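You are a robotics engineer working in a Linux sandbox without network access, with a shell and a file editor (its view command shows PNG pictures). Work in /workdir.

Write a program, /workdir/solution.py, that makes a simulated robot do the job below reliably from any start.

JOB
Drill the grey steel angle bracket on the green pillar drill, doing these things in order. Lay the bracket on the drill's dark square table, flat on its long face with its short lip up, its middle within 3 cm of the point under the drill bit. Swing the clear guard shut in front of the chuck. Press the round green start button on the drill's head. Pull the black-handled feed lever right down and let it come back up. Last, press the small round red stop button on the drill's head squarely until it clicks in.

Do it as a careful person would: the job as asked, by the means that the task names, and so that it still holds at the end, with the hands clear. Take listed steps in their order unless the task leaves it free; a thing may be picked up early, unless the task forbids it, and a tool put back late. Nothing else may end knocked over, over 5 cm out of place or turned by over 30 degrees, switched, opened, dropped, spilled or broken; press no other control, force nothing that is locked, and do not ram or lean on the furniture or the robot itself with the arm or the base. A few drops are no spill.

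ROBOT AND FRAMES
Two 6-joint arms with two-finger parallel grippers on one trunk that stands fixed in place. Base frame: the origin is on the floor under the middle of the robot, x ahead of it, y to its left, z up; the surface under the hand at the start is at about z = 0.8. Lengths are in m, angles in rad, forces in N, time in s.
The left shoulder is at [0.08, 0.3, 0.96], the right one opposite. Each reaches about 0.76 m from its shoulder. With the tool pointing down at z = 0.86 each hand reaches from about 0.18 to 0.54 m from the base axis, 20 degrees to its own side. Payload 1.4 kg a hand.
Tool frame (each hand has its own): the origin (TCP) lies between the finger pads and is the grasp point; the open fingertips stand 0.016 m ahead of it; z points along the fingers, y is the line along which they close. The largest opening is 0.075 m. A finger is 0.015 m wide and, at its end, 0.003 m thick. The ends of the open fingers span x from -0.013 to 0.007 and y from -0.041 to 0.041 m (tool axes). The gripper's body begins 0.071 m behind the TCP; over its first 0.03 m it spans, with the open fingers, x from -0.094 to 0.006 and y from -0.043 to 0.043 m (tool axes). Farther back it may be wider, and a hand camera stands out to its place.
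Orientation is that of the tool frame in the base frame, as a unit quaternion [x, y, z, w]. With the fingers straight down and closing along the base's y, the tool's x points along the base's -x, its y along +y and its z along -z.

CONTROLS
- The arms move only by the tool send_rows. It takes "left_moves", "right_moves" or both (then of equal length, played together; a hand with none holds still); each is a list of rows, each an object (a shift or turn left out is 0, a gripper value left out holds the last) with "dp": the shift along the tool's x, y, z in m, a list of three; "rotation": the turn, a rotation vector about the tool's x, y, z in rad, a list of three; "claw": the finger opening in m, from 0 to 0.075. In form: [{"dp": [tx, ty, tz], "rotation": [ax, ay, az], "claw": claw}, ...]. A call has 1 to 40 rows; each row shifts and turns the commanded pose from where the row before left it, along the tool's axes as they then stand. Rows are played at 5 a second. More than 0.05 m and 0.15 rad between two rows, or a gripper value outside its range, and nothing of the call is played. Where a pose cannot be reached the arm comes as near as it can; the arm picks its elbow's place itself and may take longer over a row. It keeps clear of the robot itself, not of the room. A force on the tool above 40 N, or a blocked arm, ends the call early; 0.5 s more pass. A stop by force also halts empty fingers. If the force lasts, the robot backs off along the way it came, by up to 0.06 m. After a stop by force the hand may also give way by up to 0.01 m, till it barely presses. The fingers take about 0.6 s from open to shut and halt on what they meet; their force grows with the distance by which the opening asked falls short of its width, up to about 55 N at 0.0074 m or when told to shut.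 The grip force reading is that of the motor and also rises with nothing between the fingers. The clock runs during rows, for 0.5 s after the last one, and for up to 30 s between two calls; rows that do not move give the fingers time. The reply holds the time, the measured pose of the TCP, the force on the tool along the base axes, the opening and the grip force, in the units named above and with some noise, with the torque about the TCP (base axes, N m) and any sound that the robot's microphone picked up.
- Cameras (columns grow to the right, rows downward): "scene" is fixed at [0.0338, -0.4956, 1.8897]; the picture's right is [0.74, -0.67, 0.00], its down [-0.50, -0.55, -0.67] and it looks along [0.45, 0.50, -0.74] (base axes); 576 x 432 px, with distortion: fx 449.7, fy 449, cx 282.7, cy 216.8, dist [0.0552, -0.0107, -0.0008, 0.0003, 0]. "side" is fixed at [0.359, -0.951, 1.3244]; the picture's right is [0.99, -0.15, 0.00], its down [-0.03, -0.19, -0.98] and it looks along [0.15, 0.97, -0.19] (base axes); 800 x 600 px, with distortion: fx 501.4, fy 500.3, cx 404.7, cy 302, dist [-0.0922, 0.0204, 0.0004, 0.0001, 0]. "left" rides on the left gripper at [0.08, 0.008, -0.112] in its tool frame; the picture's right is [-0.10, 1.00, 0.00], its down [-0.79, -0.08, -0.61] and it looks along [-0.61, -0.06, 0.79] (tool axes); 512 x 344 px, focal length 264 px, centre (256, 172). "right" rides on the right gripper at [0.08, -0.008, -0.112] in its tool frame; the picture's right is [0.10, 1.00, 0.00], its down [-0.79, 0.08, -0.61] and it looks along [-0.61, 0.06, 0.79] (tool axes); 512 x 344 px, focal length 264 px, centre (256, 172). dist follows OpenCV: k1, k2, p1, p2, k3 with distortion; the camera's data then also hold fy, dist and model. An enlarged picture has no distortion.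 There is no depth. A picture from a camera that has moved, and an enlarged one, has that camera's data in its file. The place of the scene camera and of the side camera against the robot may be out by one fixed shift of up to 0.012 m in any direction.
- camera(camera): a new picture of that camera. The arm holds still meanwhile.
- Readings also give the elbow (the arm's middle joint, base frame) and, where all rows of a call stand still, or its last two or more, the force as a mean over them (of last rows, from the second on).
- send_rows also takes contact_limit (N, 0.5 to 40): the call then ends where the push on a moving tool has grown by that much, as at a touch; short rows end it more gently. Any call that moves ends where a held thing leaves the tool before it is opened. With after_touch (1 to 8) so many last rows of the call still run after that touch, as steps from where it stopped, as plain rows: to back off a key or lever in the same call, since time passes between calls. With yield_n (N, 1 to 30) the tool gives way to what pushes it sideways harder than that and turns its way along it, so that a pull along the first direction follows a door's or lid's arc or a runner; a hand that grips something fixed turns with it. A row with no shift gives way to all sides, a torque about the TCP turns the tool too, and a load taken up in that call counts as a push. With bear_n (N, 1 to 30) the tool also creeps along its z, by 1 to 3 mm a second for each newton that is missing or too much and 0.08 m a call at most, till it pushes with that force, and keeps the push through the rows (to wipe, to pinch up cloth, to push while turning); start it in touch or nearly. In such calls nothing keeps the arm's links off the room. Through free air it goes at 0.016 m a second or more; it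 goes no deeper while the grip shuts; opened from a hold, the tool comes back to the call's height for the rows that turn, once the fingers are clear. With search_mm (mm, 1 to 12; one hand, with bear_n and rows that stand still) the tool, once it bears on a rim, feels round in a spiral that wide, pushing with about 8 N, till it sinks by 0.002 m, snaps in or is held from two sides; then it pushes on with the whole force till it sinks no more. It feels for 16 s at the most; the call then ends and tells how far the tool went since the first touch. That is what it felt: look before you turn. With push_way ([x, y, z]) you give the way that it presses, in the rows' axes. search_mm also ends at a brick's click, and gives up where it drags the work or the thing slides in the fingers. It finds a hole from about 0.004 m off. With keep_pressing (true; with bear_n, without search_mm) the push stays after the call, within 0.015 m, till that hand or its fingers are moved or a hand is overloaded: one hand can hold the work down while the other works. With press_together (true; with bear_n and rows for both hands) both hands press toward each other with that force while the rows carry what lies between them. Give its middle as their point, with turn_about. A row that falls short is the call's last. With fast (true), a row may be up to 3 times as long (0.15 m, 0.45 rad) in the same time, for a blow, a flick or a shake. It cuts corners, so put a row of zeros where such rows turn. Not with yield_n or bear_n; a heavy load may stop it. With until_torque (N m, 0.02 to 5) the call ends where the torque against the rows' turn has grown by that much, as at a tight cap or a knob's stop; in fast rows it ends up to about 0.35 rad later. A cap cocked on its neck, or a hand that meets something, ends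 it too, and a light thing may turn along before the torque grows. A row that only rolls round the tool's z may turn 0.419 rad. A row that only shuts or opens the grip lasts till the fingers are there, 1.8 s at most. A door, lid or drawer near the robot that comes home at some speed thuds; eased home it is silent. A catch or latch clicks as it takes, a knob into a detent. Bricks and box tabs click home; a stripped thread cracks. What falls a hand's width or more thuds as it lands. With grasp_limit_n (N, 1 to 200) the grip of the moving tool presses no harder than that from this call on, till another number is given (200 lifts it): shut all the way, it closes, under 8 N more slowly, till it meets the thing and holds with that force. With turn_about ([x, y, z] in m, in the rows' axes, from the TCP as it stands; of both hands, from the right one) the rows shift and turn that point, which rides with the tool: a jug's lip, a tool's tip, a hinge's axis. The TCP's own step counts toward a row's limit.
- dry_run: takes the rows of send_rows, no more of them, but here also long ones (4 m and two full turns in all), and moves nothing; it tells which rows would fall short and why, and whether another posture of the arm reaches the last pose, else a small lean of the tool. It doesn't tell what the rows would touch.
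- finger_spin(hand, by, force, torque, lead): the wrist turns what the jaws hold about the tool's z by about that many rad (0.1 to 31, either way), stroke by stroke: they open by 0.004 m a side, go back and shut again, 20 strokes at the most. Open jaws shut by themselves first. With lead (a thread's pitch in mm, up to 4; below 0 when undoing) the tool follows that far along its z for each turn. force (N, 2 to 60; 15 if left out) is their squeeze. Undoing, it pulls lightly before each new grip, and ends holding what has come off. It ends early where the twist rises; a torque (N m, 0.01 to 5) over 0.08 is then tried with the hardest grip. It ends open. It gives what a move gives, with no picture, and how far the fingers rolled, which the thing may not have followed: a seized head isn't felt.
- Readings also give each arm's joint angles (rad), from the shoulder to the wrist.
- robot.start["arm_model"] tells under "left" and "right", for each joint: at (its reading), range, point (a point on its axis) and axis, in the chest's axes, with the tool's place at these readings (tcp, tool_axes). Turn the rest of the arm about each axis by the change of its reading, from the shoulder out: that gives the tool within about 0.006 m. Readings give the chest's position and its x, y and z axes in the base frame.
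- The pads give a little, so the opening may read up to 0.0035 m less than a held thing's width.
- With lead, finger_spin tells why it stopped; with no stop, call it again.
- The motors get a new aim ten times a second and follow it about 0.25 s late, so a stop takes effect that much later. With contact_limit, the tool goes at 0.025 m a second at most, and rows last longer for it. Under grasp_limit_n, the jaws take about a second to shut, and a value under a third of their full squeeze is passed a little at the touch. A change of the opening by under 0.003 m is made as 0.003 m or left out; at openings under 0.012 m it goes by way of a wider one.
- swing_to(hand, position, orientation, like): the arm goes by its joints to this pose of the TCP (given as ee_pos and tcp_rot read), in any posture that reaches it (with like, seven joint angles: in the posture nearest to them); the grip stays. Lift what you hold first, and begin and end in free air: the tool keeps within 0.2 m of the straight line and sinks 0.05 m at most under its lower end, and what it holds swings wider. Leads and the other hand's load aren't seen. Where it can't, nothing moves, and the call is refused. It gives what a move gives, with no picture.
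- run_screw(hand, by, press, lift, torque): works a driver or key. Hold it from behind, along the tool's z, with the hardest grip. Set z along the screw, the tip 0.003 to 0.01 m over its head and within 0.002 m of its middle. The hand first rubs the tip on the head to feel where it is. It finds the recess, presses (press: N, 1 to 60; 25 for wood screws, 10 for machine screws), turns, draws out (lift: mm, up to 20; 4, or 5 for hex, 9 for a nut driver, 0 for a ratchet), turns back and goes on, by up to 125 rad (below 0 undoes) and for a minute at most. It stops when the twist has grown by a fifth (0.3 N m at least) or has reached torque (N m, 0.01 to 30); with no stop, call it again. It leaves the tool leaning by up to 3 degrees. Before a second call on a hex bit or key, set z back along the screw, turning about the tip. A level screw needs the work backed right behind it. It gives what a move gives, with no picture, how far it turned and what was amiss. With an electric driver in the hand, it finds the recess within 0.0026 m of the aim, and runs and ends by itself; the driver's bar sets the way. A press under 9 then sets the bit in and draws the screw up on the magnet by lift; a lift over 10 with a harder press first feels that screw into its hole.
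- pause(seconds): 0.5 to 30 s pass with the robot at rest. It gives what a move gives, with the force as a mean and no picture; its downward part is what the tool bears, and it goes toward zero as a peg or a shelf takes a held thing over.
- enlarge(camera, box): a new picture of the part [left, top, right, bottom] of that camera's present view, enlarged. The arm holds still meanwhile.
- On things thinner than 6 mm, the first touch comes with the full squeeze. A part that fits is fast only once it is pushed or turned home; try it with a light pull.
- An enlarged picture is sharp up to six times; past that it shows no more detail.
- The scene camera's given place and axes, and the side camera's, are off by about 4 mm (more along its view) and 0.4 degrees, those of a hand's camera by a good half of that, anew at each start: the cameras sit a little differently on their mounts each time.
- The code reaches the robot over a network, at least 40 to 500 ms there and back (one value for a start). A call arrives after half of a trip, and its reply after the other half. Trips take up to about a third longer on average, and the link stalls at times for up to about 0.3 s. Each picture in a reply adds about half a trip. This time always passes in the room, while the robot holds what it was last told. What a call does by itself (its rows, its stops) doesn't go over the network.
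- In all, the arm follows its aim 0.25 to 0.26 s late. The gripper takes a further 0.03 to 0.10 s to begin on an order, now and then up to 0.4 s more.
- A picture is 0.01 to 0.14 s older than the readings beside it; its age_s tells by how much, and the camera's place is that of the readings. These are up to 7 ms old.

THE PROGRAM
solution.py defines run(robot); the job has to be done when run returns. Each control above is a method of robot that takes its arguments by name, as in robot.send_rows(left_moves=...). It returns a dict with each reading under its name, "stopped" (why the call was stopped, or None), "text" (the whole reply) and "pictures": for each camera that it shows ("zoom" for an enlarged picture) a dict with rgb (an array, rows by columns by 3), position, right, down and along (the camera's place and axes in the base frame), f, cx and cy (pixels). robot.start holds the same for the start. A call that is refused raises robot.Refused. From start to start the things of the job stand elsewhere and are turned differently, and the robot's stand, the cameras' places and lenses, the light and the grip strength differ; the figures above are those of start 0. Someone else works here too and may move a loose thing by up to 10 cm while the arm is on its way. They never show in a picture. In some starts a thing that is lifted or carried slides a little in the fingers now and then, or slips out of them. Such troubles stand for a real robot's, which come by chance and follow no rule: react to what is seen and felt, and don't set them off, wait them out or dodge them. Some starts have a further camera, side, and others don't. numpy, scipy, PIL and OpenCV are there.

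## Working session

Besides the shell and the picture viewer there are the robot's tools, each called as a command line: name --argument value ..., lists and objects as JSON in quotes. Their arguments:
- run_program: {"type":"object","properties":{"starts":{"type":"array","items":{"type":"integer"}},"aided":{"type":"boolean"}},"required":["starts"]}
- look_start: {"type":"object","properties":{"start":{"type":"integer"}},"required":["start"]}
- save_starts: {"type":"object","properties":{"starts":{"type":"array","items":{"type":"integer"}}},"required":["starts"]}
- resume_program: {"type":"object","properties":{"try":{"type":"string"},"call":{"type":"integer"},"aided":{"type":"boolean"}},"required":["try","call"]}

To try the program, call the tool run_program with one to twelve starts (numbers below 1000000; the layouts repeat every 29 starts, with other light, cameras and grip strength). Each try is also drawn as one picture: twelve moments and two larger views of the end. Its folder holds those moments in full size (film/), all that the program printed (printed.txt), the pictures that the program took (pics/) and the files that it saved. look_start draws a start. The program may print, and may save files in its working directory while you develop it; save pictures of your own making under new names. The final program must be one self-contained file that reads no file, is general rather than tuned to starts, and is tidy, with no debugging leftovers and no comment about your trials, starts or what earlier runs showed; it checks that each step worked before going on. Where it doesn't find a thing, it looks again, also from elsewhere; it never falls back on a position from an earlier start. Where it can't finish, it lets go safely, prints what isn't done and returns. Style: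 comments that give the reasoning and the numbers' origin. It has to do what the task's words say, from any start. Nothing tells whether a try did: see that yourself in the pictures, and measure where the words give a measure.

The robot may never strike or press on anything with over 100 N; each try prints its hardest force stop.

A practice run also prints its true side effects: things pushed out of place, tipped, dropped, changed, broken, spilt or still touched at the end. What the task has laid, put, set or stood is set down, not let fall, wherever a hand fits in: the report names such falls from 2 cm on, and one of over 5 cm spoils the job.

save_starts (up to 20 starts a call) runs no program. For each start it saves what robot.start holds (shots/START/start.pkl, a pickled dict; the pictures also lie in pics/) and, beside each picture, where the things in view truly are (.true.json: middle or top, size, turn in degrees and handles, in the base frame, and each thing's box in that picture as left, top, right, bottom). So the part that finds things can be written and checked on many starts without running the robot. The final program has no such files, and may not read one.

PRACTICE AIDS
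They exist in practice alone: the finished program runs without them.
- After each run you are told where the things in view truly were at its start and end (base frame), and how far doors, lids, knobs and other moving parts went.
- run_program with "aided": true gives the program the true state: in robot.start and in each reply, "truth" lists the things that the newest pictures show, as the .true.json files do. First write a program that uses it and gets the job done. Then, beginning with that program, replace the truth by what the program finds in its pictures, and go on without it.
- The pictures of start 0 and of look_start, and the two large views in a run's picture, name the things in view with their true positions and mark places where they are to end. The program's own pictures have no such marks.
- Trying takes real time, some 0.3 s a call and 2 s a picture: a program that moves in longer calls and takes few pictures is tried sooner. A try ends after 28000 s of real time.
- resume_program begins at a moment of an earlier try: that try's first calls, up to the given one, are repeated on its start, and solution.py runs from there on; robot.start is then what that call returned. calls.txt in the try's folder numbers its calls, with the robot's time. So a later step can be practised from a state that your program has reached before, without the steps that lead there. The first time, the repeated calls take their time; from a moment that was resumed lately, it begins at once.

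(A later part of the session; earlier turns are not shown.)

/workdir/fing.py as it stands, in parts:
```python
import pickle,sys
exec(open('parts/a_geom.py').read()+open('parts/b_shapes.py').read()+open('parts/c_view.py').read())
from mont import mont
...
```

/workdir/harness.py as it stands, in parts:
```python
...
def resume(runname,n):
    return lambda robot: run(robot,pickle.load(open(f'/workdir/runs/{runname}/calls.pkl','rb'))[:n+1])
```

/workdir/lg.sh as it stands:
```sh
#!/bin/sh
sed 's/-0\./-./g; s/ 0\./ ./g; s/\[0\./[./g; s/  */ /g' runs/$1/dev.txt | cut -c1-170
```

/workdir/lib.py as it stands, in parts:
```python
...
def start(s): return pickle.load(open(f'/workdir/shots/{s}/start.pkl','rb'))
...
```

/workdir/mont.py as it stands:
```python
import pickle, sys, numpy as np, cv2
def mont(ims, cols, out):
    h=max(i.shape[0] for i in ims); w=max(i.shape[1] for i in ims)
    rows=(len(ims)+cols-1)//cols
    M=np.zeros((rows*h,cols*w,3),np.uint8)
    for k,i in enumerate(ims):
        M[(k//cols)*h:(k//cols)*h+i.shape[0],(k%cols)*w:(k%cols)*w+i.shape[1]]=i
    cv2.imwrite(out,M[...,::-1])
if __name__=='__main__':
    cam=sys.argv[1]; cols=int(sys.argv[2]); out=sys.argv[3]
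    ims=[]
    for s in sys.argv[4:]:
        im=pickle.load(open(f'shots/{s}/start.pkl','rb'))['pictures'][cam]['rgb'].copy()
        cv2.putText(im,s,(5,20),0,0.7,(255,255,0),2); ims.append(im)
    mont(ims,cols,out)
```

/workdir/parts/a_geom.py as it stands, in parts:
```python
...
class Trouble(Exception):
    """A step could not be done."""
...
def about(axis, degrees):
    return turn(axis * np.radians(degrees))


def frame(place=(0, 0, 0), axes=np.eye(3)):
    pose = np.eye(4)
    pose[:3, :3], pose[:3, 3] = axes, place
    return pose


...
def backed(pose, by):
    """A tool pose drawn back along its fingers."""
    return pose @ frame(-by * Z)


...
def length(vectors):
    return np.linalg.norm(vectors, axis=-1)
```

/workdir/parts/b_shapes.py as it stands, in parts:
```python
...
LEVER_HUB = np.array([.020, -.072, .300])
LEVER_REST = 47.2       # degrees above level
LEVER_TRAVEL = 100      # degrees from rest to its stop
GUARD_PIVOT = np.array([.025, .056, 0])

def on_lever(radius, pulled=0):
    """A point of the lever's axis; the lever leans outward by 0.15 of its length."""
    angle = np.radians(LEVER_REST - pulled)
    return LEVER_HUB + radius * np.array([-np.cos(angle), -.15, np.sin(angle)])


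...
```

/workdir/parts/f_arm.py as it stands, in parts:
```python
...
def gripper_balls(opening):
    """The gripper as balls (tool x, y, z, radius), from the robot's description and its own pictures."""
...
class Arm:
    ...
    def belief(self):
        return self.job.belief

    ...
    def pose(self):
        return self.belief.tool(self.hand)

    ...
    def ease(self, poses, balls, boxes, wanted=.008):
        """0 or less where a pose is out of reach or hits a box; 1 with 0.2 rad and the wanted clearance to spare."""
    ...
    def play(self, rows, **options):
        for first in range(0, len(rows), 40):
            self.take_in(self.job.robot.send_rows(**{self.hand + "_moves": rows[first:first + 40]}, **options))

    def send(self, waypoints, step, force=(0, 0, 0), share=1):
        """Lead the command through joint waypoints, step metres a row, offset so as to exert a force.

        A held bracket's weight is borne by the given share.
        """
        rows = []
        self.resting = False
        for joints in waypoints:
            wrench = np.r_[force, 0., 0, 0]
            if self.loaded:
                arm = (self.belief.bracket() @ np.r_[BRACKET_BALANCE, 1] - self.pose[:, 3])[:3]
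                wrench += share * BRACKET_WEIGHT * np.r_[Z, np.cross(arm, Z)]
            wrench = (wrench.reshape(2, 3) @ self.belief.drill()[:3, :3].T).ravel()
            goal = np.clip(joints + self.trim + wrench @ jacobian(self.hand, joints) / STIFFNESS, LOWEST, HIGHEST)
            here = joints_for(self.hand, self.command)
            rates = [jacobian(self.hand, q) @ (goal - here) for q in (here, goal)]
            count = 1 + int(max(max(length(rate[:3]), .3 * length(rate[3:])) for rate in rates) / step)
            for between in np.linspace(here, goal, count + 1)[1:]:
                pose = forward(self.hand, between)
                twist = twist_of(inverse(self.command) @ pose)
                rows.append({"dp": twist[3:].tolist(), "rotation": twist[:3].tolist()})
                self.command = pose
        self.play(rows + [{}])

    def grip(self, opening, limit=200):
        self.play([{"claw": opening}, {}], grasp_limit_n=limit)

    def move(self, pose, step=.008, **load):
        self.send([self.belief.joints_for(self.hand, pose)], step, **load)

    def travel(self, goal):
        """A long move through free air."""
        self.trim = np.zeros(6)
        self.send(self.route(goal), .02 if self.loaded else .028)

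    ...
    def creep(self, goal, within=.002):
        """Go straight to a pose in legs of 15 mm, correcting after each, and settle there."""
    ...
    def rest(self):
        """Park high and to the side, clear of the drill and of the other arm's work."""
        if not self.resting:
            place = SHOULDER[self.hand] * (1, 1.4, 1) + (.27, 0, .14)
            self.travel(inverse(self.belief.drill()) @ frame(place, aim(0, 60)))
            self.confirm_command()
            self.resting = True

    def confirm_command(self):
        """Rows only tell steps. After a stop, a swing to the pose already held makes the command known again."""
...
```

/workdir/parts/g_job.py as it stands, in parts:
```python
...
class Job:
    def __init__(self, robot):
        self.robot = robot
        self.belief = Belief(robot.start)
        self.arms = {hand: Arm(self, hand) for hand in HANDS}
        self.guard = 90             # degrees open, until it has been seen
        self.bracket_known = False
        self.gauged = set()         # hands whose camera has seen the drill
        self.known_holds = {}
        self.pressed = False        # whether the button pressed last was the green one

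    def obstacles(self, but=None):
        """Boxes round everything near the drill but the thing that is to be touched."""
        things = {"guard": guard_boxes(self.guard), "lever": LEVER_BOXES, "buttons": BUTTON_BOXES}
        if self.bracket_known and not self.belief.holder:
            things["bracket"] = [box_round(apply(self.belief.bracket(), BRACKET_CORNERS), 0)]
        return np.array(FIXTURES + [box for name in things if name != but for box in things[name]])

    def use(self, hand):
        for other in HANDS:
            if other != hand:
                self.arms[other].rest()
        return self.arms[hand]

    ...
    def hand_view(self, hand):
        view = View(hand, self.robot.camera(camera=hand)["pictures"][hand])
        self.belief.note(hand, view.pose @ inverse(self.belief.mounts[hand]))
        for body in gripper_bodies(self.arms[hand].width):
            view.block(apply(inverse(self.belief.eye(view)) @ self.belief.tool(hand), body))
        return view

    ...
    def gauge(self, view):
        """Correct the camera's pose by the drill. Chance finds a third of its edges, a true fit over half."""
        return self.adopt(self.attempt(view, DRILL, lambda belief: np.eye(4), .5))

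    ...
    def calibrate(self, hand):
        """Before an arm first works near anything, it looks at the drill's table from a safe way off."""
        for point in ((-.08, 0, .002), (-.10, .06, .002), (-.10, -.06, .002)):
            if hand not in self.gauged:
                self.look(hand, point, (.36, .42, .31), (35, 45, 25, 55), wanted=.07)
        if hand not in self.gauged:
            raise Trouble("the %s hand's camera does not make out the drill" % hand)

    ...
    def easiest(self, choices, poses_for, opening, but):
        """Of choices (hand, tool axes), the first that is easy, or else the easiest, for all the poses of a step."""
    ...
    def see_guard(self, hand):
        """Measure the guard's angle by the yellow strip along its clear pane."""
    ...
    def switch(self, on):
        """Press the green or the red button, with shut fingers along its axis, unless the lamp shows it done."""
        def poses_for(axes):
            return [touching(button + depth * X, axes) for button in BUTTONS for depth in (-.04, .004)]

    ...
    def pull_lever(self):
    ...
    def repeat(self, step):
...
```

```bash
cd /workdir && sed -n '331,620p' parts/g_job.py; cat lib.py
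```

```text
    def setting_pose(self, arm, target, planned):
        """The tool's pose that lays the bracket on a target, levelled as far as the arm can."""
        held = inverse(arm.pose) @ self.belief.bracket()
        balls, boxes = gripper_balls(JAWS), self.obstacles(but="bracket")
        for share in (1, .5, 0):
            axes = blend(planned, target @ inverse(held), share)[:3, :3]
            bracket = frame(axes=axes) @ held
            lowest = apply(bracket, BRACKET_CORNERS)[:, 2].min()
            pose = frame(target[:3, 3] - (*bracket[:2, 3], lowest), axes)
            if arm.ease([pose], balls, boxes) > 0:
                break
        return pose

    def holding(self, arm):
        """The 8 mm lip reads 4.5 to 8 mm, as the pads give."""
        return .004 < arm.width < .012

    def carry(self, way, target):
        arm = self.use(way[0])
        start = self.lying()
        taking, planned = grasp(start, *way[1:]), grasp(target, *way[1:])
        arm.grip(JAWS)
        arm.travel(hover(taking))
        arm.creep(taking)
        arm.grip(0)
        if not self.holding(arm):
            raise Trouble("the fingers missed the lip")
        # The closing fingers centre the lip.
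        self.belief.put_bracket(shifted(start, start[:3, 1] * ((arm.pose - taking)[:3, 3] @ start[:3, 1])), .003)
        self.belief.take_bracket(arm.hand)
        arm.creep(shifted(taking, .012 * Z), within=.005)
        if start[2, 3] < -.01:
            arm.move(hover(taking), step=.015)
            arm.travel(shifted(hover(planned), .01 * Z))
            self.check_grip(arm)
        setting = self.setting_pose(arm, target, planned)
        arm.creep(shifted(setting, .012 * Z), within=.003)
        if not self.holding(arm):
            raise Trouble("the bracket slipped out")
        self.set_down(arm, setting)

    def set_down(self, arm, pose):
        """Lower the bracket and let the surface take its weight before the fingers open."""
        arm.creep(shifted(pose, .001 * Z), within=.003)
        arm.move(shifted(pose, -.003 * Z), share=.3)
        arm.trim *= .5
        arm.move(pose, share=0)
        arm.grip(JAWS)
        self.belief.put_bracket(self.lying(), .005)
        arm.move(hover(arm.pose), step=.012)

    def recover(self):
        """After a mishap: lay down what is still held, open the fingers and draw the hands up."""
        for arm in self.arms.values():
            if arm.loaded and self.holding(arm):
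                self.lay_aside(arm)
            elif not arm.resting:
                if arm.loaded:
                    x, y, z = self.belief.bracket()[:3, 3]
                    level = max([level for level in surface_at(x, y) if level < z + .01], default=BENCH_Z)
                    self.belief.put_bracket(flat(x, y, level, yaw_of(self.belief.bracket())), .01)
                arm.grip(max(arm.width, JAWS))
                arm.trim = np.zeros(6)
                arm.move(hover(arm.pose), step=.012)
            arm.confirm_command()

    def lay_aside(self, arm):
        """Set a held bracket down on the surface under it, or else on a free stretch of bench."""
        now = self.belief.bracket()
        x, y, z = now[:3, 3]
        below = [flat(x, y, level, yaw_of(now)) for level in surface_at(x, y) if -.01 < z - level < .07]
        target = (below or BENCH_STOPS)[0]
        pose = self.setting_pose(arm, target, shifted(arm.pose, (target - now)[:3, 3]))
        if not below:
            arm.travel(hover(pose))
        self.set_down(arm, pose)

    def lay_bracket(self):
        press, fresh = 5, False
        for _ in range(12):
            try:
                if not fresh:
                    self.find_bracket()
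                self.known_holds = {}
                start = self.lying()
                # Seen to 3 mm or so, a bracket within 2 cm is safely within the task's 3 cm.
                if start[2, 3] == 0 and length(start[:2, 3]) < .02:
                    if not fresh:
                        return
                    fresh = False
                    continue
                fresh = True
                ease, way, target = self.plan_carry(start)
                if way and (ease > .5 or start[2, 3] > BENCH_Z):
                    if self.look_closely(way[0]):
                        self.carry(way, target)
                else:
                    hand, axes, by = self.plan_drag(start)
                    if self.look_closely(hand):
                        self.drag(hand, axes, by, press)
                        press = min(press + 1, 7)
                        fresh = False
            except Trouble as trouble:
                print("Trying again:", trouble)
                fresh = False
                self.recover()
        raise Trouble("the bracket could not be brought under the bit")

    # -- guard, buttons, lever

    def easiest(self, choices, poses_for, opening, but):
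        """Of choices (hand, tool axes), the first that is easy, or else the easiest, for all the poses of a step."""
        balls, boxes = gripper_balls(opening), self.obstacles(but)
        ease, hand, axes = max(((min(self.arms[hand].ease(poses_for(axes), balls, boxes), .6), hand, axes)
                                for hand, axes in choices), key=lambda item: item[0])
        if ease <= 0:
            raise Trouble("no hand reaches the " + but)
        return hand, axes

    def see_guard(self, hand):
        """Measure the guard's angle by the yellow strip along its clear pane."""
        self.arms[hand].grip(.075)
        view = self.look(hand, (-.05, .05, .17), (.3, .35, .26), (70, 60, 80), wanted=.04)
        if view is None:
            raise Trouble("the guard cannot be looked at")
        to_camera = inverse(self.belief.eye(view))

        def yellow(opened, z):
            points = apply(to_camera, [on_guard(.07, along, z, opened) for along in np.linspace(.004, .102, 20)])
            return view.colours(points) @ (.5, .5, -1) * view.shows(points)

        # Yellow signs hang behind the drill, so only what is yellower than above and below it counts.
        angles = np.arange(0, 101, 2)
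        scores = [np.clip(yellow(a, .21) - np.maximum(yellow(a, .198), yellow(a, .222)), 0, .6).mean() for a in angles]
        if max(scores) > .15:
            self.guard = angles[np.argmax(scores)]
        return max(scores) > .15

    def shut_guard(self):
        def pushing(axes, opened, off=0):
            # Low on the pane, under its knob.
            return touching(on_guard(.073 + off, .06, .125, opened), axes)

        choices = [(hand, aim(yaw, pitch, roll)) for hand in HANDS[::-1] for roll in (0, -60)
                   for yaw in (-40, -30, -50) for pitch in (80, 72, 86)]
        hand, axes = self.easiest(choices, lambda axes: [pushing(axes, a) for a in (90, 45, 0, -8)], 0, "guard")
        self.calibrate(hand)
        arm = self.use(hand)
        self.see_guard(hand)
        arm.grip(0)
        arm.travel(pushing(axes, self.guard, .04))
        arm.creep(pushing(axes, self.guard, .012), within=.004)
        arm.heard = ""
        arm.send([self.belief.joints_for(hand, pushing(axes, a)) for a in np.arange(self.guard, 9, -8)], .012)
        # The catch clicks as it takes; each step past the shut angle adds some 7 N.
        for opened in (6, 3, 0, -3, -6, -9):
            if "click" not in arm.heard:
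                arm.move(pushing(axes, opened))
        self.guard = 0
        arm.move(backed(pushing(axes, 0, .03), .02))
        seen = self.see_guard(hand)
        if (self.guard > 10 and seen) or ("click" not in arm.heard and (self.guard > 2 or not seen)):
            raise Trouble("the guard has not latched")

    def patch(self, view, point):
        spots = apply(inverse(self.belief.eye(view)), point + [(0, y, z) for y in (-.003, 0, .003) for z in (-.003, 0, .003)])
        return np.median(view.colours(spots), axis=0) if view.shows(spots).mean() > .6 else None

    def see_panel(self, hand):
        """Look at the head. Give the green button's place, the red one's, and whether the lamp is lit."""
        self.calibrate(hand)
        self.arms[hand].grip(.075)
        for aside in (0, -.03, .03):
            view = self.look(hand, (-.079, aside, .31), (.24, .28, .32), (85, 75, 92), wanted=.04)
            colours = [self.patch(view, point) for point in (*BUTTONS, LAMP, LAMP + (.007, .022, 0))] if view else [None]
            if all(colour is not None for colour in colours):
                greener = (colours[0] - colours[1]) @ (-1, 1, 0)
                if abs(greener) > .5:
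                    return (*BUTTONS[::1 if greener > 0 else -1], (colours[2] - colours[3]).mean() > .5)
        raise Trouble("the drill's buttons are not to be made out")

    def switch(self, on):
        """Press the green or the red button, with shut fingers along its axis, unless the lamp shows it done."""
        def poses_for(axes):
            return [touching(button + depth * X, axes) for button in BUTTONS for depth in (-.04, .004)]

        choices = [(hand, aim(yaw, pitch, roll)) for yaw, pitch in ((0, 89), (5, 87), (-5, 87), (10, 85), (-10, 85))
                   for roll in (0, 90, -90) for hand in HANDS]
        hand, axes = self.easiest(choices, poses_for, 0, "buttons")
        green, red, lit = self.see_panel(hand)
        if lit == on and self.pressed == on:
            return
        arm, face = self.use(hand), touching(green if on else red, axes)
        arm.grip(0)
        arm.travel(shifted(face, -.035 * X))
        self.gauge(self.hand_view(hand))
        arm.creep(shifted(face, -.006 * X), within=.0012)
        arm.heard = ""
        self.pressed = on
        # The button goes in by 4 mm. Aiming at a force rather than deeper keeps the tip from skidding.
        for force in (2, 5, 9, 14):
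            arm.move(shifted(face, .004 * X), step=.004, force=force * X)
            if "click" in arm.heard:
                break
        arm.move(shifted(face, -.002 * X))
        arm.move(shifted(face, -.04 * X), step=.015)
        if self.see_panel(hand)[2] != on:
            raise Trouble("the lamp shows that the drill has not " + ("started" if on else "stopped"))

    def pull_lever(self):
        radius = .175

        def holding(axes, pulled):
            return frame(on_lever(radius, pulled), axes)

        def move(pulled, force, step=.012):
            way = on_lever(1, pulled + 1) - on_lever(1, pulled)
            arm.move(holding(axes, pulled), step, force=force * way / length(way))

        def angle():
            x, _, z = arm.pose[:3, 3] - LEVER_HUB
            return LEVER_REST - np.degrees(np.arctan2(z, -x))

        choices = [(hand, aim(yaw, pitch)) for hand in HANDS for yaw in (10, 20, 0) for pitch in (100, 92, 108, 84)]
        hand, axes = self.easiest(choices, lambda axes: [holding(axes, a) for a in range(0, 105, 26)], .03, "lever")
        self.calibrate(hand)
        arm = self.use(hand)
        arm.grip(.06)
        arm.travel(backed(holding(axes, 0), .075))
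        self.gauge(self.hand_view(hand))
        arm.creep(holding(axes, 0))
        # A light grip lets the handle turn between the pads as the lever swings.
        arm.grip(0, limit=22)
        if not .018 < arm.width < .038:
            raise Trouble("the fingers missed the lever's 27 mm handle")
        arm.trim = np.zeros(6)
        pulled, force, stalled = 0, 3, 0
        # Each step aims a little ahead, and what it falls short adds to the pull. At its stop the
        # lever gives no more though the pull grows; the handle's turn in the fingers may hide 10 degrees.
        while stalled < 3:
            if force > 24 or pulled > LEVER_TRAVEL + 15:
                raise Trouble("the lever does not come to its stop")
            before, ahead = pulled, pulled + (11 if pulled < 75 else 4)
            move(ahead, force)
            pulled = angle()
            force += .4 * (ahead - pulled)
            stalled = stalled + 1 if pulled > LEVER_TRAVEL - 15 and pulled - before < .8 else 0
        self.drilled = True
        for back in np.linspace(pulled, 0, 7):
            move(back, 2 + 4 * back / LEVER_TRAVEL, step=.015)
        arm.grip(.06)
        arm.move(backed(holding(axes, 0), .08), step=.015)

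    def repeat(self, step):
        for left in (2, 1, 0):
            try:
                return step()
            except Trouble as trouble:
                if not left:
                    raise
                print("Trying again:", trouble)
                self.recover()

    def finish(self):
        for arm in self.arms.values():
            arm.rest()


def run(robot):
    job = Job(robot)
    steps = [("find the drill", job.find_drill),
             ("lay the bracket under the bit", job.lay_bracket),
             ("shut the guard", lambda: job.repeat(job.shut_guard)),
             ("start the drill", lambda: job.repeat(lambda: job.switch(True))),
             ("pull the feed lever", lambda: job.repeat(job.pull_lever)),
             ("stop the drill", lambda: job.repeat(lambda: job.switch(False))),
             ("take the hands away", job.finish)]
    while steps:
        steps[0][1]()
        steps.pop(0)
import pickle,sys,glob,json,time
for f in sorted(glob.glob('/workdir/parts/[a-y]_*.py')): exec(compile(open(f).read(),f,'exec'))
from mont import mont
np.set_printoptions(precision=4,suppress=True,linewidth=170)
def truth(s):
    T={}
    for f in glob.glob(f'/workdir/shots/{s}/pics/*.true.json'):
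        for t in json.load(open(f))['things']: T[t['name']]=t
    return T
def start(s): return pickle.load(open(f'/workdir/shots/{s}/start.pkl','rb'))
def draw(b,view,things,z=1,gamma=.7):
    im=cv2.resize((255*(view.rgb/255.)**gamma*(.75+.25*view.free[...,None])).astype(np.uint8),None,fx=z,fy=z,interpolation=cv2.INTER_CUBIC)
    for sh,pose in things:
        P=inverse(b.eye(view))@pose; pts=apply(P,sh.edges(inverse(P)[:3,3],5/view.focal)[0])
        for u in view.pixels(pts[view.shows(pts)]): cv2.circle(im,tuple(np.round((u+.5)*z-.5).astype(int)),1,(255,0,255) if sh is DRILL else (255,255,0),-1 )
    return im
```

```bash
cd /workdir && ls runs | tail -5; cat runs/011_start6/printed.txt | head -20; python3 - <<'E'
import pickle,numpy as np
L=pickle.load(open('/workdir/runs/011_start6/calls.pkl','rb'))
for i,(n,k,o) in enumerate(L):
    if o.get('stopped'): print(i,n,len(k.get('right_moves',[])),o['stopped'],o['time']-L[i-1][2]['time'],o['right_force'],L[i-1][2]['right_force'])
print(L[-20][2]['text'][:1500])
E
```

```text
008_start41
008_start8
009_start6
010_start6
011_start6
8 100 100 0.0599 4/4:2.0 8/8:2.3 12/12:2.7 16/16:3.1 20/20:3.5 24/24:3.8 28/28:4.1 32/32:4.3 36/36:4.9 40/40:5.1 45/45:5.5 50/49:5.4 54/53:5.4 59/57:5.9 63/60:6.0 the right hand was stopped: stopped in row 1 (right hand): the held thing left the tool; t
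12 92 112 0.0599 4/4:2.0 8/8:2.3 12/12:2.8 16/16:3.1 20/20:3.3 24/24:3.7 28/28:4.1 32/32:4.4 36/36:4.8 40/40:5.2 46/45:5.3 50/49:5.3 53/53:5.6 57/56:6.1 61/60:6.4 66/64:6.8 70/69:7.0 74/73:7.3 80/78:7.5 83/80:7.4 85/80:8.0 87/80:9.1 the right hand was stopped: stopped in row 1 (right hand): the held thing left the tool; t
20 92 112 0.0599 4/3:2.0 7/7:2.5 11/11:3.0 15/15:3.4 20/20:3.7 24/25:3.9 29/30:4.0 33/34:4.0 37/38:4.3 41/41:4.6 43/44:5.3 47/47:6.0 50/51:6.6 55/55:7.1 58/58:7.4 62/62:7.8 66/66:8.2 the right hand was stopped: stopped in row 1 (right hand): the arm was blocked (hand on so
calls 211 t 329.9 cpu 11
123 send_rows 1 stopped in row 1 (right hand): the held thing left the tool; the commanded pose is now the measured one 2.8000000000000114 [0.0, 0.1, 0.3] [-4.9, 0.3, 5.2]
158 send_rows 1 stopped in row 1 (right hand): the held thing left the tool; the commanded pose is now the measured one 2.700000000000017 [0.5, -0.8, 0.3] [-12.2, 0.0, 6.5]
187 send_rows 1 stopped in row 1 (right hand): the arm was blocked (hand on something outside); the commanded pose is now the measured one 1.3999999999999773 [-3.7, 0.3, 0.4] [2.6, 3.4, 9.1]
time: 302.0
left_ee_pos: [0.3318, 0.4245, 1.1036]
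left_tcp_rot: [-0.002, 0.863, 0.014, 0.505]
left_force: [-0.9, 0.0, 0.0]
left_torque: [0.01, 0.02, -0.02]
left_gripper_width: 0.0745
left_grip_force: 0.1
left_joint angles: [-0.681, -0.515, 0.0, 2.019, 0.682, 1.014, -0.382]
left_elbow: [-0.0259, 0.231, 1.19]
right_ee_pos: [0.4828, -0.1632, 1.3339]
right_tcp_rot: [-0.064, 0.641, 0.065, 0.762]
right_force: [-1.2, 0.5, -4.3]
right_torque: [-0.02, -0.1, -0.05]
right_gripper_width: 0.0599
right_grip_force: 0.1
right_joint angles: [0.394, -0.161, 0.0, 1.499, 0.056, 1.777, -0.051]
right_elbow: [0.0401, -0.3078, 1.2208]
right joints allow a turn about the tool's z of: [1.92, -1.92]
chest position: [-0.0001, 0.0, 0.9599]
chest axes: [[1.0, 0.0, 0.0], [0.0, 1.0, 0.0], [0.0, 0.0, 1.0]]
stops so far: 1
```

```bash
cd /workdir && python3 - <<'E'
import re
p='parts/g_job.py'; s=open(p).read()
a=s.index('    def pull_lever(self):'); b=s.index('    def repeat(self, step):')
s=s[:a]+'''    def pull_lever(self):
        def holding(axes, pulled):
            # The wrist can go along with a quarter of the lever's turn; for the rest the handle turns in the pads.
            return frame(on_lever(.175, pulled), axes @ about(Y, -pulled / 4))

        def lead(pulled, force):
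            """Aim at an angle with a pull along the arc; give the angle that the hand got to."""
            way = on_lever(1, pulled + 1) - on_lever(1, pulled)
            try:
                # The pads hold 0.75 of the squeeze, and more squeeze than is needed keeps the handle from turning.
                arm.move(holding(axes, pulled), .03, force=force * way / length(way), settle=False,
                         grasp_limit_n=max(10, 2 * force))
            except Trouble:
                # A soft arm that sticks under this pull counts as blocked; it can go on from where it is.
                pass
            x, _, z = arm.pose[:3, 3] - LEVER_HUB
            return LEVER_REST - np.degrees(np.arctan2(z, -x))

        def in_hand():
            return .015 < arm.width < .038      # the handle is 27 mm thick

        choices = [(hand, aim(yaw, pitch)) for hand in HANDS for yaw in (10, 20, 0) for pitch in (92, 100, 84)]
        hand, axes = self.easiest(choices, lambda axes: [holding(axes, a) for a in range(0, 91, 30)], .03, "lever")
        self.calibrate(hand)
        arm = self.use(hand)
        arm.grip(.06)
        arm.travel(backed(holding(axes, 0), .075))
        self.gauge(self.hand_view(hand))
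        arm.creep(holding(axes, 0))
        arm.grip(0, limit=10)
        arm.trim = np.zeros(6)
        # Each step aims 5 degrees ahead, and what it falls short adds to the pull. The lever is right down
        # when it gives no more under a growing pull, near the angle at which the bit meets the flange.
        pulled, force, stalled = 0, 2, 0
        while stalled < 2 and in_hand() and force < 18 and pulled < LEVER_STOP:
            before, pulled = pulled, lead(pulled + 5, force)
            force += .35 * (before + 5 - pulled)
            stalled = stalled + 1 if pulled > LEVER_ON_WORK - 3 and pulled - before < 2 else 0
            deepest = pulled if in_hand() else before
        # Let the spring lift the lever, with the hand going along so that it doesn't fly up.
        for back in np.linspace(pulled, 0, 11)[1:]:
            if in_hand():
                lead(back, 1 + back / 40)
        arm.grip(.06)
        arm.move(backed(arm.pose, .08), step=.015)
        arm.confirm_command()
        if pulled == 0 or deepest < LEVER_ON_WORK - 3:
            raise Trouble("the lever did not come right down")

'''+s[b:]
a=s.index('def run(robot):')
s=s[:a]+'''def run(robot):
    job = Job(robot)
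    steps = [("find the drill", job.find_drill),
             ("lay the bracket under the bit", job.lay_bracket),
             ("shut the guard", lambda: job.repeat(job.shut_guard)),
             ("start the drill", lambda: job.repeat(lambda: job.switch(True))),
             ("pull the feed lever", lambda: job.repeat(job.pull_lever)),
             ("stop the drill", lambda: job.repeat(lambda: job.switch(False))),
             ("take the hands away", lambda: job.repeat(job.finish))]
    for done, (_, step) in enumerate(steps):
        try:
            step()
        except (Trouble, robot.Refused) as trouble:
            print("Giving up:", trouble)
            print("Not done:", "; ".join(name for name, _ in steps[done:]))
            job.leave_safe()
            return
    print("The bracket is drilled and the drill is stopped.")
'''
s=s.replace('''        for arm in self.arms.values():
            arm.rest()


def run''','''        for arm in self.arms.values():
            arm.rest()

    def leave_safe(self):
        """When the job can't be finished: let go, stop the drill if it was started, and draw back."""
        steps = [("let go", self.recover)]
        steps += [("stop the drill", lambda: self.repeat(lambda: self.switch(False)))] if self.started else []
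        for name, step in steps + [("take the hands away", self.finish)]:
            try:
                step()
            except (Trouble, self.robot.Refused) as trouble:
                print("Could not %s: %s" % (name, trouble))


def run''')
s=s.replace('''        self.pressed = False        # whether the button pressed last was the green one
''','''        self.pressed = False        # whether the button pressed last was the green one
        self.started = False        # whether the green one was pressed at all
''').replace('''        self.pressed = on
''','''        self.pressed, self.started = on, self.started or on
''')
open(p,'w').write(s)
p='parts/b_shapes.py'; s=open(p).read()
s=s.replace('''LEVER_TRAVEL = 100      # degrees from rest to its stop
''','''LEVER_STOP = 100        # degrees from rest to its own stop
LEVER_ON_WORK = 80      # the bit hangs 64 mm over the flange and comes down 0.8 mm a degree
''')
open(p,'w').write(s)
p='parts/f_arm.py'; s=open(p).read()
s=s.replace("def send(self, waypoints, step, force=(0, 0, 0), share=1):","def send(self, waypoints, step, force=(0, 0, 0), share=1, settle=True, **options):")
s=s.replace("self.play(rows + [{}])","self.play(rows + [{}] * settle, **options)")
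open(p,'w').write(s)
E
cat > solution.py <<'E'
import sys; sys.path.insert(0,'/workdir')
import harness
run=harness.resume('009_start6',104)
E
sed -n '/#104/,+3p' runs/009_start6/dev.txt | head; sed -n '100,106p' runs/009_start6/calls.txt | cut -c1-100
```

```text
   creep r #104 [-1.2  0.  -0.3] [ 0.  -0.1  0. ] trim [-0.2  0.3 -0.3  0.2  0.5  0.1]
      push r [-1.8  0.  -2.4] [1.9 2.2 5.1] [-1.2 -1.2 -0.8] F [4.9, -0.4, 4.9] w 0.0291 lev 9.3 9.2
      push r [-1.6  0.  -3.3] [1.3 2.3 5.1] [-1.3 -1.  -1.5] F [5.8, 0.2, 6.2] w 0.0294 lev 18.6 18.7
      push r [-1.3  0.  -4.2] [-0.   2.4  2.8] [-1.2 -0.9 -1.8] F [3.6, 0.4, 7.2] w 0.0294 lev 28.8 28.9
100 176.6 s send_rows
101 178.1 s send_rows
102 179.5 s send_rows
103 180.8 s send_rows
104 182.1 s send_rows
105 184.8 s send_rows
106 186.7 s send_rows
```

resume_program --try "009_start6" --call 104 --aided true

```text
start 6: the program ran to its end; ended at 292 s after 66 calls; force stops 0; side effects: none; picture: runs/012_start6/film.png
truly, at the start (base frame, m): engine bracket middle [0.569, -0.295, 0.815], turned 90.0 degrees; drill table top [0.65, -0.05, 0.92], turned -90.0 degrees; chuck guard middle [0.633, 0.067, 1.076], turned to 90.0 degrees (shut 0.0, open 100.0); pillar drill start button middle [0.576, -0.022, 1.25], slid to -0.0 (shut 0.0, open 0.004); drill feed lever middle [0.591, -0.139, 1.305], turned to -0.0 degrees (shut 0.0, open 100.0); pillar drill stop button middle [0.576, -0.078, 1.25], slid to -0.0 (shut 0.0, open 0.004); wire wheel start button middle [0.581, -0.66, 0.86], slid to -0.0 (shut 0.0, open 0.004); wire wheel stop button middle [0.581, -0.715, 0.86], slid to -0.0 (shut 0.0, open 0.004); pressed parts bin middle [0.67, 0.52, 0.84], turned -90.0 degrees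; eccentric shaft middle [0.474, -0.97, 0.842], turned 90.0 degrees
truly, at the end (base frame, m): engine bracket middle [0.64, -0.052, 0.935], turned 92.0 degrees; drill table top [0.65, -0.05, 0.92], turned -90.0 degrees; chuck guard middle [0.614, -0.036, 1.076], turned to 0.0 degrees (shut 0.0, open 100.0); pillar drill start button middle [0.576, -0.022, 1.25], slid to -0.0 (shut 0.0, open 0.004); drill feed lever middle [0.591, -0.139, 1.305], turned to -0.0 degrees (shut 0.0, open 100.0); pillar drill stop button middle [0.576, -0.078, 1.25], slid to -0.0 (shut 0.0, open 0.004); wire wheel start button middle [0.581, -0.66, 0.86], slid to -0.0 (shut 0.0, open 0.004)
truly, parts that move: chuck guard turns from 0 (shut) to 100 (open) degrees: 90 at the start, 0 to 90 on the way, 0 at the end; pillar drill start button slides from 0 (shut) to 4 (open) mm: -0 at the start, -0 to -0 on the way, -0 at the end; drill feed lever turns from 0 (shut) to 100 (open) degrees: -0 at the start, -0 to 56.4 on the way, -0 at the end; pillar drill stop button slides from 0 (shut) to 4 (open) mm: -0 at the start, -0 to 4 on the way, -0 at the end; wire wheel start button slides from 0 (shut) to 4 (open) mm: -0 at the start, -0 to -0 on the way, -0 at the end; wire wheel stop button slides from 0 (shut) to 4 (open) mm: -0 at the start, -0 to -0 on the way, -0 at the end; drill quill slides from 0 (shut) to 80 (open) mm: -0 at the start, -0 to 45.2 on the way, -0 at the end; drill chuck turns from 0 (shut) to 360 (open) degrees: 62305.7 at the start, 62305.7 to 390877 on the way, 390877 at the end
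Trying again: the lever did not come right down
The bracket is drilled and the drill is stopped.
calls 171 t 292.2 cpu 10
```

```bash
cd /workdir && ./lg.sh 012_start6 | sed -n '/pull_lever/,$p' | cut -c1-130
```

```text
#96 t171 pull_lever 
 gauge #99 right q0.67 [ .1 -.1 -. ] [-. -1. .]
 creep r #104 [-1.2 . -.3] [10. -8.1 -1. ] trim [-4.6 4.6 -4.6 4.6 4.6 4.5]
 push r [-1.3 . -1.5] [-3.1 4.1 .2] [14.2 -9.3 -4.6] F [8.1, -5.3, 1.4] w .0311 lev 5.6 5.4
 push r [-1. . -1.4] [-.5 4.1 3.9] [ 14.5 -10. -5.2] F [9.6, -1.5, 6.2] w .0314 lev 9.7 9.5
 push r [-1.1 . -1.8] [.7 4.1 6. ] [ 14.6 -10.2 -5. ] F [9.2, -4.0, 4.5] w .0314 lev 13.0 12.7
 push r [-1.3 . -2.4] [1.6 4.6 7. ] [ 14.4 -10.7 -5. ] F [7.9, -5.2, 3.7] w .0311 lev 15.7 15.3
 push r [-1.5 . -3.1] [2.6 4.7 9.1] [ 14.3 -10.8 -5. ] F [5.8, -4.5, 5.8] w .0311 lev 17.7 17.3
 push r [-1.9 . -4.2] [ 3.7 4.8 10.4] [ 14.1 -11.2 -4.9] F [2.3, -2.5, 2.6] w .0308 lev 19.1 18.5
 push r [-2.2 . -5.4] [ 4.4 4.8 11.1] [ 13.9 -10.9 -4.6] F [4.4, -2.3, 7.7] w .0308 lev 20.2 19.5
 push r [-2.6 . -6.7] [ 4.3 5.2 10.2] [ 13.8 -10.6 -3.8] F [1.6, -3.1, 5.8] w .0302 lev 21.6 20.7
 push r [-2.9 . -7.9] [ 4.9 5.2 10.1] [ 13.8 -10.2 -3. ] F [-1.3, -2.2, 8.5] w .0302 lev 22.9 21.9
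 ! 115 ['stopped in row 1 (right hand): the arm was blocked (hand on something outside); the commanded pose is now the ']
 ! 116 ['stopped in row 7 (right hand): the arm was blocked (hand on something outside); the commanded pose is now the ']
 ! 117 ['stopped in row 5 (right hand): the arm was blocked (hand on something outside); the commanded pose is now the ']
 push r [ -1.1 . -10.5] [ -2.8 1.5 -64. ] [-.6 12.6 .6] F [3.1, 2.7, 7.9] w .033 lev 61.2 56.4
 ! 119 ['stopped in row 4 (right hand): the held thing left the tool; the commanded pose is now the measured one']
PRINT Trying again: the lever did not come right down
#122 t222 recover 
#124 t225 pull_lever 
 gauge #127 right q0.74 [-. .1 .3] [-1. -1. .]
 creep r #133 [-.8 .4 .8] [-. -.2 .2] trim [ .1 .4 -.6 .7 -.4 -.1]
 push r [-1.3 . -1.5] [2.9 1.5 4.6] [-.1 -1.6 -1. ] F [.9, .6, -.5] w .0311 lev 3.3 3.2
 push r [-1.6 . -2. ] [3.7 1.4 6.6] [-. -2. -1.7] F [10.1, 2.3, 9.2] w .0314 lev 5.8 5.8
 push r [-2. . -2.8] [3.3 1.5 5.3] [-.2 -1.6 -2. ] F [4.6, 1.3, 4.3] w .0316 lev 8.8 8.6
 push r [-2.3 . -3.5] [3.6 1. 5.6] [-.4 -1.2 -1.9] F [6.5, 2.5, 7.4] w .0322 lev 11.6 11.1
 push r [-2.5 . -4.3] [3. 1. 4.7] [-.4 -1.1 -2.3] F [5.8, 1.9, 5.9] w .0325 lev 14.8 14.1
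 push r [-2.5 . -5. ] [2.8 1.1 3.5] [-.5 -1. -2.2] F [4.2, 1.4, 4.9] w .0333 lev 18.4 17.4
 push r [-2.4 . -5.6] [1. 1.5 .4] [-.5 -.1 -2.1] F [-.6, .1, 2.9] w .0339 lev 23.1 21.7
 push r [-2. . -5.8] [2. .4 3. ] [-.2 -.2 -2. ] F [2.6, 1.8, 7.0] w .0342 lev 27.0 25.4
 push r [-1.7 . -6.3] [1. .8 .9] [-.4 .1 -2.1] F [2.9, 1.1, 6.4] w .0347 lev 31.6 29.6
 push r [-1.2 . -6.6] [ .4 -.5 -.8] [-.6 .6 -1.8] F [1.2, 1.9, 6.4] w .035 lev 36.8 34.4
 push r [-.6 . -6.6] [-.3 .1 -1.1] [-.3 .4 -1.6] F [.7, .9, 7.6] w .0353 lev 42.2 39.4
 push r [ .1 . -6.5] [-.2 -.9 1. ] [-.2 .1 -1.5] F [-.1, 1.5, 6.7] w .0353 lev 46.9 43.7
 push r [ .6 . -6.6] [-1. -.9 -.3] [ .1 .4 -1.4] F [-1.5, 1.1, 8.2] w .035 lev 52.0 48.3
 push r [ 1.2 . -6.5] [-1.8 -.5 2.6] [ . .1 -1.3] F [-3.5, 1.5, 8.0] w .035 lev 56.0 52.1
 ! 149 ['stopped in row 1 (right hand): the held thing left the tool; the commanded pose is now the measured one']
 push r [-.3 -. .3] [-1.6 .3 9. ] [ .3 -1.3 -.3] F [-.6, .9, 1.9] w .0 lev 84.3 -.0
#153 t265 switch 
 gauge #156 right q0.82 [ .2 . -.2] [2. . .]
 panel right True
 gauge #159 right q0.81 [-.3 . -. ] [-1. 2. .]
 creep r #163 [-.5 .1 .9] [ .1 -.1 .2] trim [-.3 .5 -.6 .3 .3 -.1]
 ! 164 ['heard: click']
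 push r [2. . .] [-.7 -1.4 -.2] [ . .2 -.1] F [-5.5, -2.0, -1.4] w .0 lev 30.2 -.0
 gauge #169 right q0.84 [ .5 -. -. ] [ 1. -2. .]
 panel right False
#169 t287 finish 
PRINT The bracket is drilled and the drill is stopped.
calls 171 t 292.2 cpu 10
```

```bash
cd /workdir && python3 - <<'E'
import pickle,numpy as np
for r,a,b in (('011_start6',104,188),('012_start6',133,151),('009_start6',104,118)):
    L=pickle.load(open(f'/workdir/runs/{r}/calls.pkl','rb'))
    print(r,' '.join('%d:%.1f/%.0f'%(i,L[i][2]['right_gripper_width']*1000,L[i][2]['right_grip_force']) for i in range(a,b) if 'right_gripper_width' in L[i][2]))
L=pickle.load(open(f'/workdir/runs/012_start6/calls.pkl','rb'))
for t in L[127][2]['truth']:
    if 'lever' in t['name']: print(t)
E
ls runs/012_start6 runs/012_start6/pics | head -30
```

```text
011_start6 104:59.9/0 105:59.9/0 106:59.9/0 107:29.4/6 108:29.4/6 109:29.4/7 110:29.4/7 111:29.7/7 112:29.7/9 113:29.7/9 114:30.0/9 115:30.0/10 116:30.2/10 117:30.2/12 118:30.5/5 119:30.5/6 120:30.5/6 121:30.5/6 122:30.5/5 123:0.0/29 124:59.9/0 125:59.9/0 126:59.9/0 127:59.9/0 128:59.9/0 129:59.9/0 130:59.9/0 131:59.9/0 132:59.9/0 133:59.9/0 134:59.9/0 135:29.4/12 136:29.4/12 137:29.4/13 138:29.4/12 139:29.4/14 140:29.7/14 141:29.7/14 142:29.7/15 143:30.0/15 144:30.0/17 145:30.2/12 146:30.5/12 147:30.2/12 148:30.2/12 149:30.2/11 150:30.2/11 151:30.2/11 152:30.2/10 153:30.0/10 154:30.0/10 155:30.0/10 156:30.0/10 157:29.7/8 158:0.0/0 159:59.9/0 160:59.9/0 161:59.9/0 162:59.9/0 163:59.9/0 164:59.9/0 165:59.9/0 166:59.9/0 167:59.9/0 168:59.9/0 169:29.1/17 170:29.1/18 171:29.1/17 172:29.4/18 173:29.4/18 174:29.4/18 175:29.4/19 176:29.7/19 177:29.7/20 178:29.7/20 179:30.0/20 180:30.0/21 181:30.0/22 182:30.2/23 183:30.2/23 184:30.2/22 185:30.2/22 186:30.0/22 187:30.0/22
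012_start6 133:59.9/0 134:31.1/12 135:31.1/12 136:31.4/12 137:31.6/11 138:32.2/14 139:32.5/12 140:33.3/11 141:33.9/14 142:34.2/15 143:34.7/11 144:35.0/13 145:35.3/15 146:35.3/15 147:35.0/14 148:35.0/13 149:16.2/0 150:0.0/28
009_start6 104:59.9/0 105:29.1/22 106:29.1/22 107:29.4/23 108:29.4/24 109:29.7/24 110:30.0/22 111:30.2/23 112:30.2/22 113:30.0/22 114:30.0/21 115:29.7/21 116:29.7/21 117:29.7/21
{'name': 'drill feed lever', 'centre': [0.591, -0.139, 1.305], 'handles': [[0.57, -0.144, 1.327]], 'moves': 'turns', 'axis': [0.0, -1.0, 0.0], 'pivot': [0.67, -0.123, 1.22], 'now': -0.0, 'shut_open': [0.0, 100.0]}
runs/012_start6:
calls.pkl
calls.txt
dev.txt
film
film.png
pics
printed.txt
shots.pkl
solution.py

runs/012_start6/pics:
157_right.json
157_right.png
189_right.json
189_right.png
192_right.json
192_right.png
203_right.json
203_right.png
```

```bash
cd /workdir && cat t2.py | head -30; cat > t4.py <<'E'
from lib import *
class R: pass
r=R(); r.start=start(0)
for D in ((.65,.05),(.7,0),(.65,-.05),(.65,0),(.7,.05),(.6,.2)):
    j=Job(r); j.belief.state[:2]=D; j.guard=0
    balls,boxes=gripper_balls(.03),j.obstacles('lever')
    for hand in HANDS:
        o=[]
        for pitch in (76,84,92,100,108):
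            poses=[frame(on_lever(.175,a),aim(10,pitch+a/4)) for a in (0,30,60,85)]
            o.append('%d:'%pitch+'/'.join('%.1f'%j.arms[hand].ease([p],balls,boxes) for p in poses))
        print(D,hand[0],*o)
E
python3 t4.py
```

```text
from lib import *
class R: pass
def job(s):
    r=R(); r.start=start(s); j=Job(r); T=truth(s); D=np.array(T['drill table']['top']); j.belief.put_drill(frame(D-j.belief.state[:3])); j.known_holds={}
    B=T.get('engine bracket') or truth(s+29)['engine bracket']; return j,flat(*(np.array(B['centre'])-D-[0,0,.015]).round(4),B['yaw']-90)
def P(T): return '(%.3f %.3f %.2f %d)'%(*T[:3,3],round(yaw_of(T)))
if __name__=='__main__':
  for s in range(29):
    j,B=job(s); t0=time.time(); o=P(B)
    for k in range(5):
        e,w,t=j.plan_carry(B)
        if w and (e>.5 or B[2,3]>BENCH_Z+.001):
            o+=' %s%d/%d %.2f %s'%(w[0][0],w[1],w[2],e,P(t)); B=t
            if any(t is g for g in GOALS): break
        else:
            try: h,ax,by=j.plan_drag(B)
            except Trouble: o+=' FAIL'; break
            B=shifted(B,by); o+=' DRAG %s %s p%d r%d'%(h[0],by[:2].round(2),np.degrees(np.arccos(-ax[2,2])).round(),np.degrees(np.arctan2(ax[2,1],-ax[2,0])).round())
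    print(s,o,'%.0fs'%(time.time()-t0))
(0.65, 0.05) r 76:-1.2/1.0/1.0/1.0 84:-1.2/1.0/1.0/1.0 92:-1.2/1.0/1.0/1.0 100:0.8/1.0/1.0/-0.3 108:0.8/1.0/0.5/-1.4
(0.65, 0.05) l 76:-1.2/-1.2/1.0/1.0 84:-1.2/0.2/1.0/1.0 92:-1.2/1.0/1.0/0.5 100:-1.2/1.0/0.8/-0.6 108:-1.2/1.0/-0.3/-1.4
(0.7, 0) r 76:-1.2/1.0/1.0/1.0 84:-1.2/1.0/1.0/1.0 92:-1.2/1.0/1.0/1.0 100:0.8/1.0/1.0/0.0 108:0.8/1.0/0.8/-1.1
(0.7, 0) l 76:-1.2/-1.2/-0.2/1.0 84:-1.2/-1.2/1.0/1.0 92:-1.2/-1.2/1.0/1.0 100:-1.2/-1.2/1.0/1.0 108:-1.2/-1.2/1.0/0.4
(0.65, -0.05) r 76:-1.2/1.0/1.0/1.0 84:-1.2/1.0/1.0/1.0 92:0.9/1.0/1.0/0.9 100:0.8/1.0/1.0/-0.5 108:0.8/1.0/0.6/-1.7
(0.65, -0.05) l 76:-1.2/-1.2/-1.2/1.0 84:-1.2/-1.2/0.7/1.0 92:-1.2/-1.2/1.0/1.0 100:-1.2/-1.2/0.9/0.3 108:-1.2/-1.2/0.6/-1.2
(0.65, 0) r 76:-1.2/1.0/1.0/1.0 84:-1.2/1.0/1.0/1.0 92:0.8/1.0/1.0/0.9 100:0.8/1.0/1.0/-0.4 108:0.8/1.0/0.5/-1.6
(0.65, 0) l 76:-1.2/-1.2/1.0/1.0 84:-1.2/-1.2/1.0/1.0 92:-1.2/-0.7/1.0/0.9 100:-1.2/1.0/1.0/-0.1 108:-1.2/1.0/0.1/-0.8
(0.7, 0.05) r 76:-1.2/1.0/1.0/1.0 84:-1.2/1.0/1.0/1.0 92:-1.2/1.0/1.0/1.0 100:-1.2/1.0/1.0/0.2 108:0.8/1.0/0.8/-0.9
(0.7, 0.05) l 76:-1.2/-1.2/1.0/1.0 84:-1.2/-1.2/1.0/1.0 92:-1.2/0.4/1.0/1.0 100:-1.2/1.0/1.0/0.3 108:-1.2/1.0/0.5/-0.5
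(0.6, 0.2) r 76:-1.2/-1.2/1.0/1.0 84:-1.2/1.0/1.0/1.0 92:-1.2/1.0/1.0/1.0 100:-1.2/1.0/1.0/-0.2 108:0.2/1.0/0.3/-1.1
(0.6, 0.2) l 76:-1.2/1.0/1.0/1.0 84:-1.2/1.0/1.0/1.0 92:0.8/1.0/1.0/-0.2 100:0.8/1.0/0.5/-1.7 108:0.8/1.0/-0.9/-2.8
```

```bash
cd /workdir && python3 - <<'E'
p='parts/g_job.py'; s=open(p).read()
a=s.index('    def easiest(self'); b=s.index('    def see_guard(')
s=s[:a]+'''    def easiest(self, choices, poses_for, opening, but):
        """Of choices (hand, manner), the first that is easy, or else the easiest, for all the poses of a step."""
        balls, boxes = gripper_balls(opening), self.obstacles(but)
        ease, hand, manner = max(((min(self.arms[hand].ease(poses_for(manner), balls, boxes), .6), hand, manner)
                                  for hand, manner in choices), key=lambda item: item[0])
        if ease <= 0:
            raise Trouble("no hand reaches the " + but)
        return hand, manner

'''+s[b:]
a=s.index('    def pull_lever(self):'); b=s.index('    def repeat(self, step):')
s=s[:a]+'''    def pull_lever(self):
        def holding(pitches, pulled):
            # At a yaw of 10 degrees the pads lie flat on the outward leaning handle all the way.
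            # The wrist goes along with the lever's turn as far as it can; for the rest the handle turns in the pads.
            return frame(on_lever(.175, pulled), aim(10, np.interp(pulled, (0, LEVER_ON_WORK), pitches)))

        def lead(pulled, force):
            """Aim at an angle with a pull along the arc. Give the angle reached, or None if the handle got away."""
            way = on_lever(1, pulled + 1) - on_lever(1, pulled)
            try:
                # The pads hold 0.75 of the squeeze, and more squeeze than is needed keeps the handle from turning.
                arm.move(holding(pitches, pulled), .03, force=force * way / length(way), settle=False,
                         grasp_limit_n=max(12, 2 * force))
            except Trouble as trouble:
                # A soft arm that sticks under this pull counts as blocked; it can go on from where it is.
                if "blocked" not in str(trouble):
                    return None
            x, _, z = arm.pose[:3, 3] - LEVER_HUB
            return LEVER_REST - np.degrees(np.arctan2(z, -x)) if in_hand() else None

        def in_hand():
            return .024 < arm.width < .038      # the handle reads about 30 mm

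        choices = [(hand, (top, bottom)) for hand in HANDS for bottom in (112, 104) for top in (92, 100, 108, 116)]
        hand, pitches = self.easiest(choices, lambda p: [holding(p, a) for a in range(0, 91, 30)], .03, "lever")
        self.calibrate(hand)
        arm = self.use(hand)
        arm.grip(.06)
        arm.travel(backed(holding(pitches, 0), .075))
        self.gauge(self.hand_view(hand))
        arm.creep(holding(pitches, 0))
        arm.grip(0, limit=12)
        arm.trim = np.zeros(6)
        # Each step aims 5 degrees ahead, and what it falls short adds to the pull. The lever is right down
        # when it gives no more under a growing pull, near the angle at which the bit meets the flange.
        pulled, force, stalled = 0, 2, 0
        while stalled < 3 and in_hand() and force < 18 and pulled < LEVER_STOP:
            reached = lead(pulled + 5, force)
            if reached is None:
                break
            force += .35 * (pulled + 5 - reached)
            stalled = stalled + 1 if reached > LEVER_ON_WORK - 3 and reached - pulled < 2.5 else 0
            pulled = reached
        # Let the spring lift the lever, with the hand going along so that it doesn't fly up.
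        for back in np.linspace(pulled, 0, 11)[1:]:
            if in_hand():
                lead(back, 1 + back / 40)
        arm.grip(.06)
        arm.move(backed(arm.pose, .08), step=.015)
        arm.confirm_command()
        if not stalled and pulled < LEVER_STOP:
            raise Trouble("the lever did not come right down")

'''+s[b:]
open(p,'w').write(s)
E
cat > solution.py <<'E'
import sys; sys.path.insert(0,'/workdir')
import harness
run=harness.resume('009_start6',96)
E
```

```text
(no output)
```

resume_program --try "009_start6" --call 96 --aided true

```text
start 6: the program ran to its end; ended at 258 s after 62 calls; force stops 0; side effects: none; picture: runs/013_start6/film.png
truly, at the start (base frame, m): engine bracket middle [0.569, -0.295, 0.815], turned 90.0 degrees; drill table top [0.65, -0.05, 0.92], turned -90.0 degrees; chuck guard middle [0.633, 0.067, 1.076], turned to 90.0 degrees (shut 0.0, open 100.0); pillar drill start button middle [0.576, -0.022, 1.25], slid to -0.0 (shut 0.0, open 0.004); drill feed lever middle [0.591, -0.139, 1.305], turned to -0.0 degrees (shut 0.0, open 100.0); pillar drill stop button middle [0.576, -0.078, 1.25], slid to -0.0 (shut 0.0, open 0.004); wire wheel start button middle [0.581, -0.66, 0.86], slid to -0.0 (shut 0.0, open 0.004); wire wheel stop button middle [0.581, -0.715, 0.86], slid to -0.0 (shut 0.0, open 0.004); pressed parts bin middle [0.67, 0.52, 0.84], turned -90.0 degrees; eccentric shaft middle [0.474, -0.97, 0.842], turned 90.0 degrees
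truly, at the end (base frame, m): engine bracket middle [0.64, -0.052, 0.935], turned 92.0 degrees; drill table top [0.65, -0.05, 0.92], turned -90.0 degrees; chuck guard middle [0.614, -0.036, 1.076], turned to 0.0 degrees (shut 0.0, open 100.0); pillar drill start button middle [0.576, -0.022, 1.25], slid to -0.0 (shut 0.0, open 0.004); drill feed lever middle [0.591, -0.139, 1.305], turned to -0.0 degrees (shut 0.0, open 100.0); pillar drill stop button middle [0.576, -0.078, 1.25], slid to -0.0 (shut 0.0, open 0.004); wire wheel start button middle [0.581, -0.66, 0.86], slid to -0.0 (shut 0.0, open 0.004)
truly, parts that move: chuck guard turns from 0 (shut) to 100 (open) degrees: 90 at the start, 0 to 90 on the way, 0 at the end; pillar drill start button slides from 0 (shut) to 4 (open) mm: -0 at the start, -0 to 3.6 on the way, -0 at the end; drill feed lever turns from 0 (shut) to 100 (open) degrees: -0 at the start, -0 to 80.1 on the way, -0 at the end; pillar drill stop button slides from 0 (shut) to 4 (open) mm: -0 at the start, -0 to 4 on the way, -0 at the end; wire wheel start button slides from 0 (shut) to 4 (open) mm: -0 at the start, -0 to -0 on the way, -0 at the end; wire wheel stop button slides from 0 (shut) to 4 (open) mm: -0 at the start, -0 to -0 on the way, -0 at the end; drill chuck turns from 0 (shut) to 360 (open) degrees: 0 at the start, 0 to 277080 on the way, 277080 at the end; drill quill slides from 0 (shut) to 80 (open) mm: -0 at the start, -0 to 64.1 on the way, -0 at the end
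The bracket is drilled and the drill is stopped.
calls 159 t 258.0 cpu 9
```

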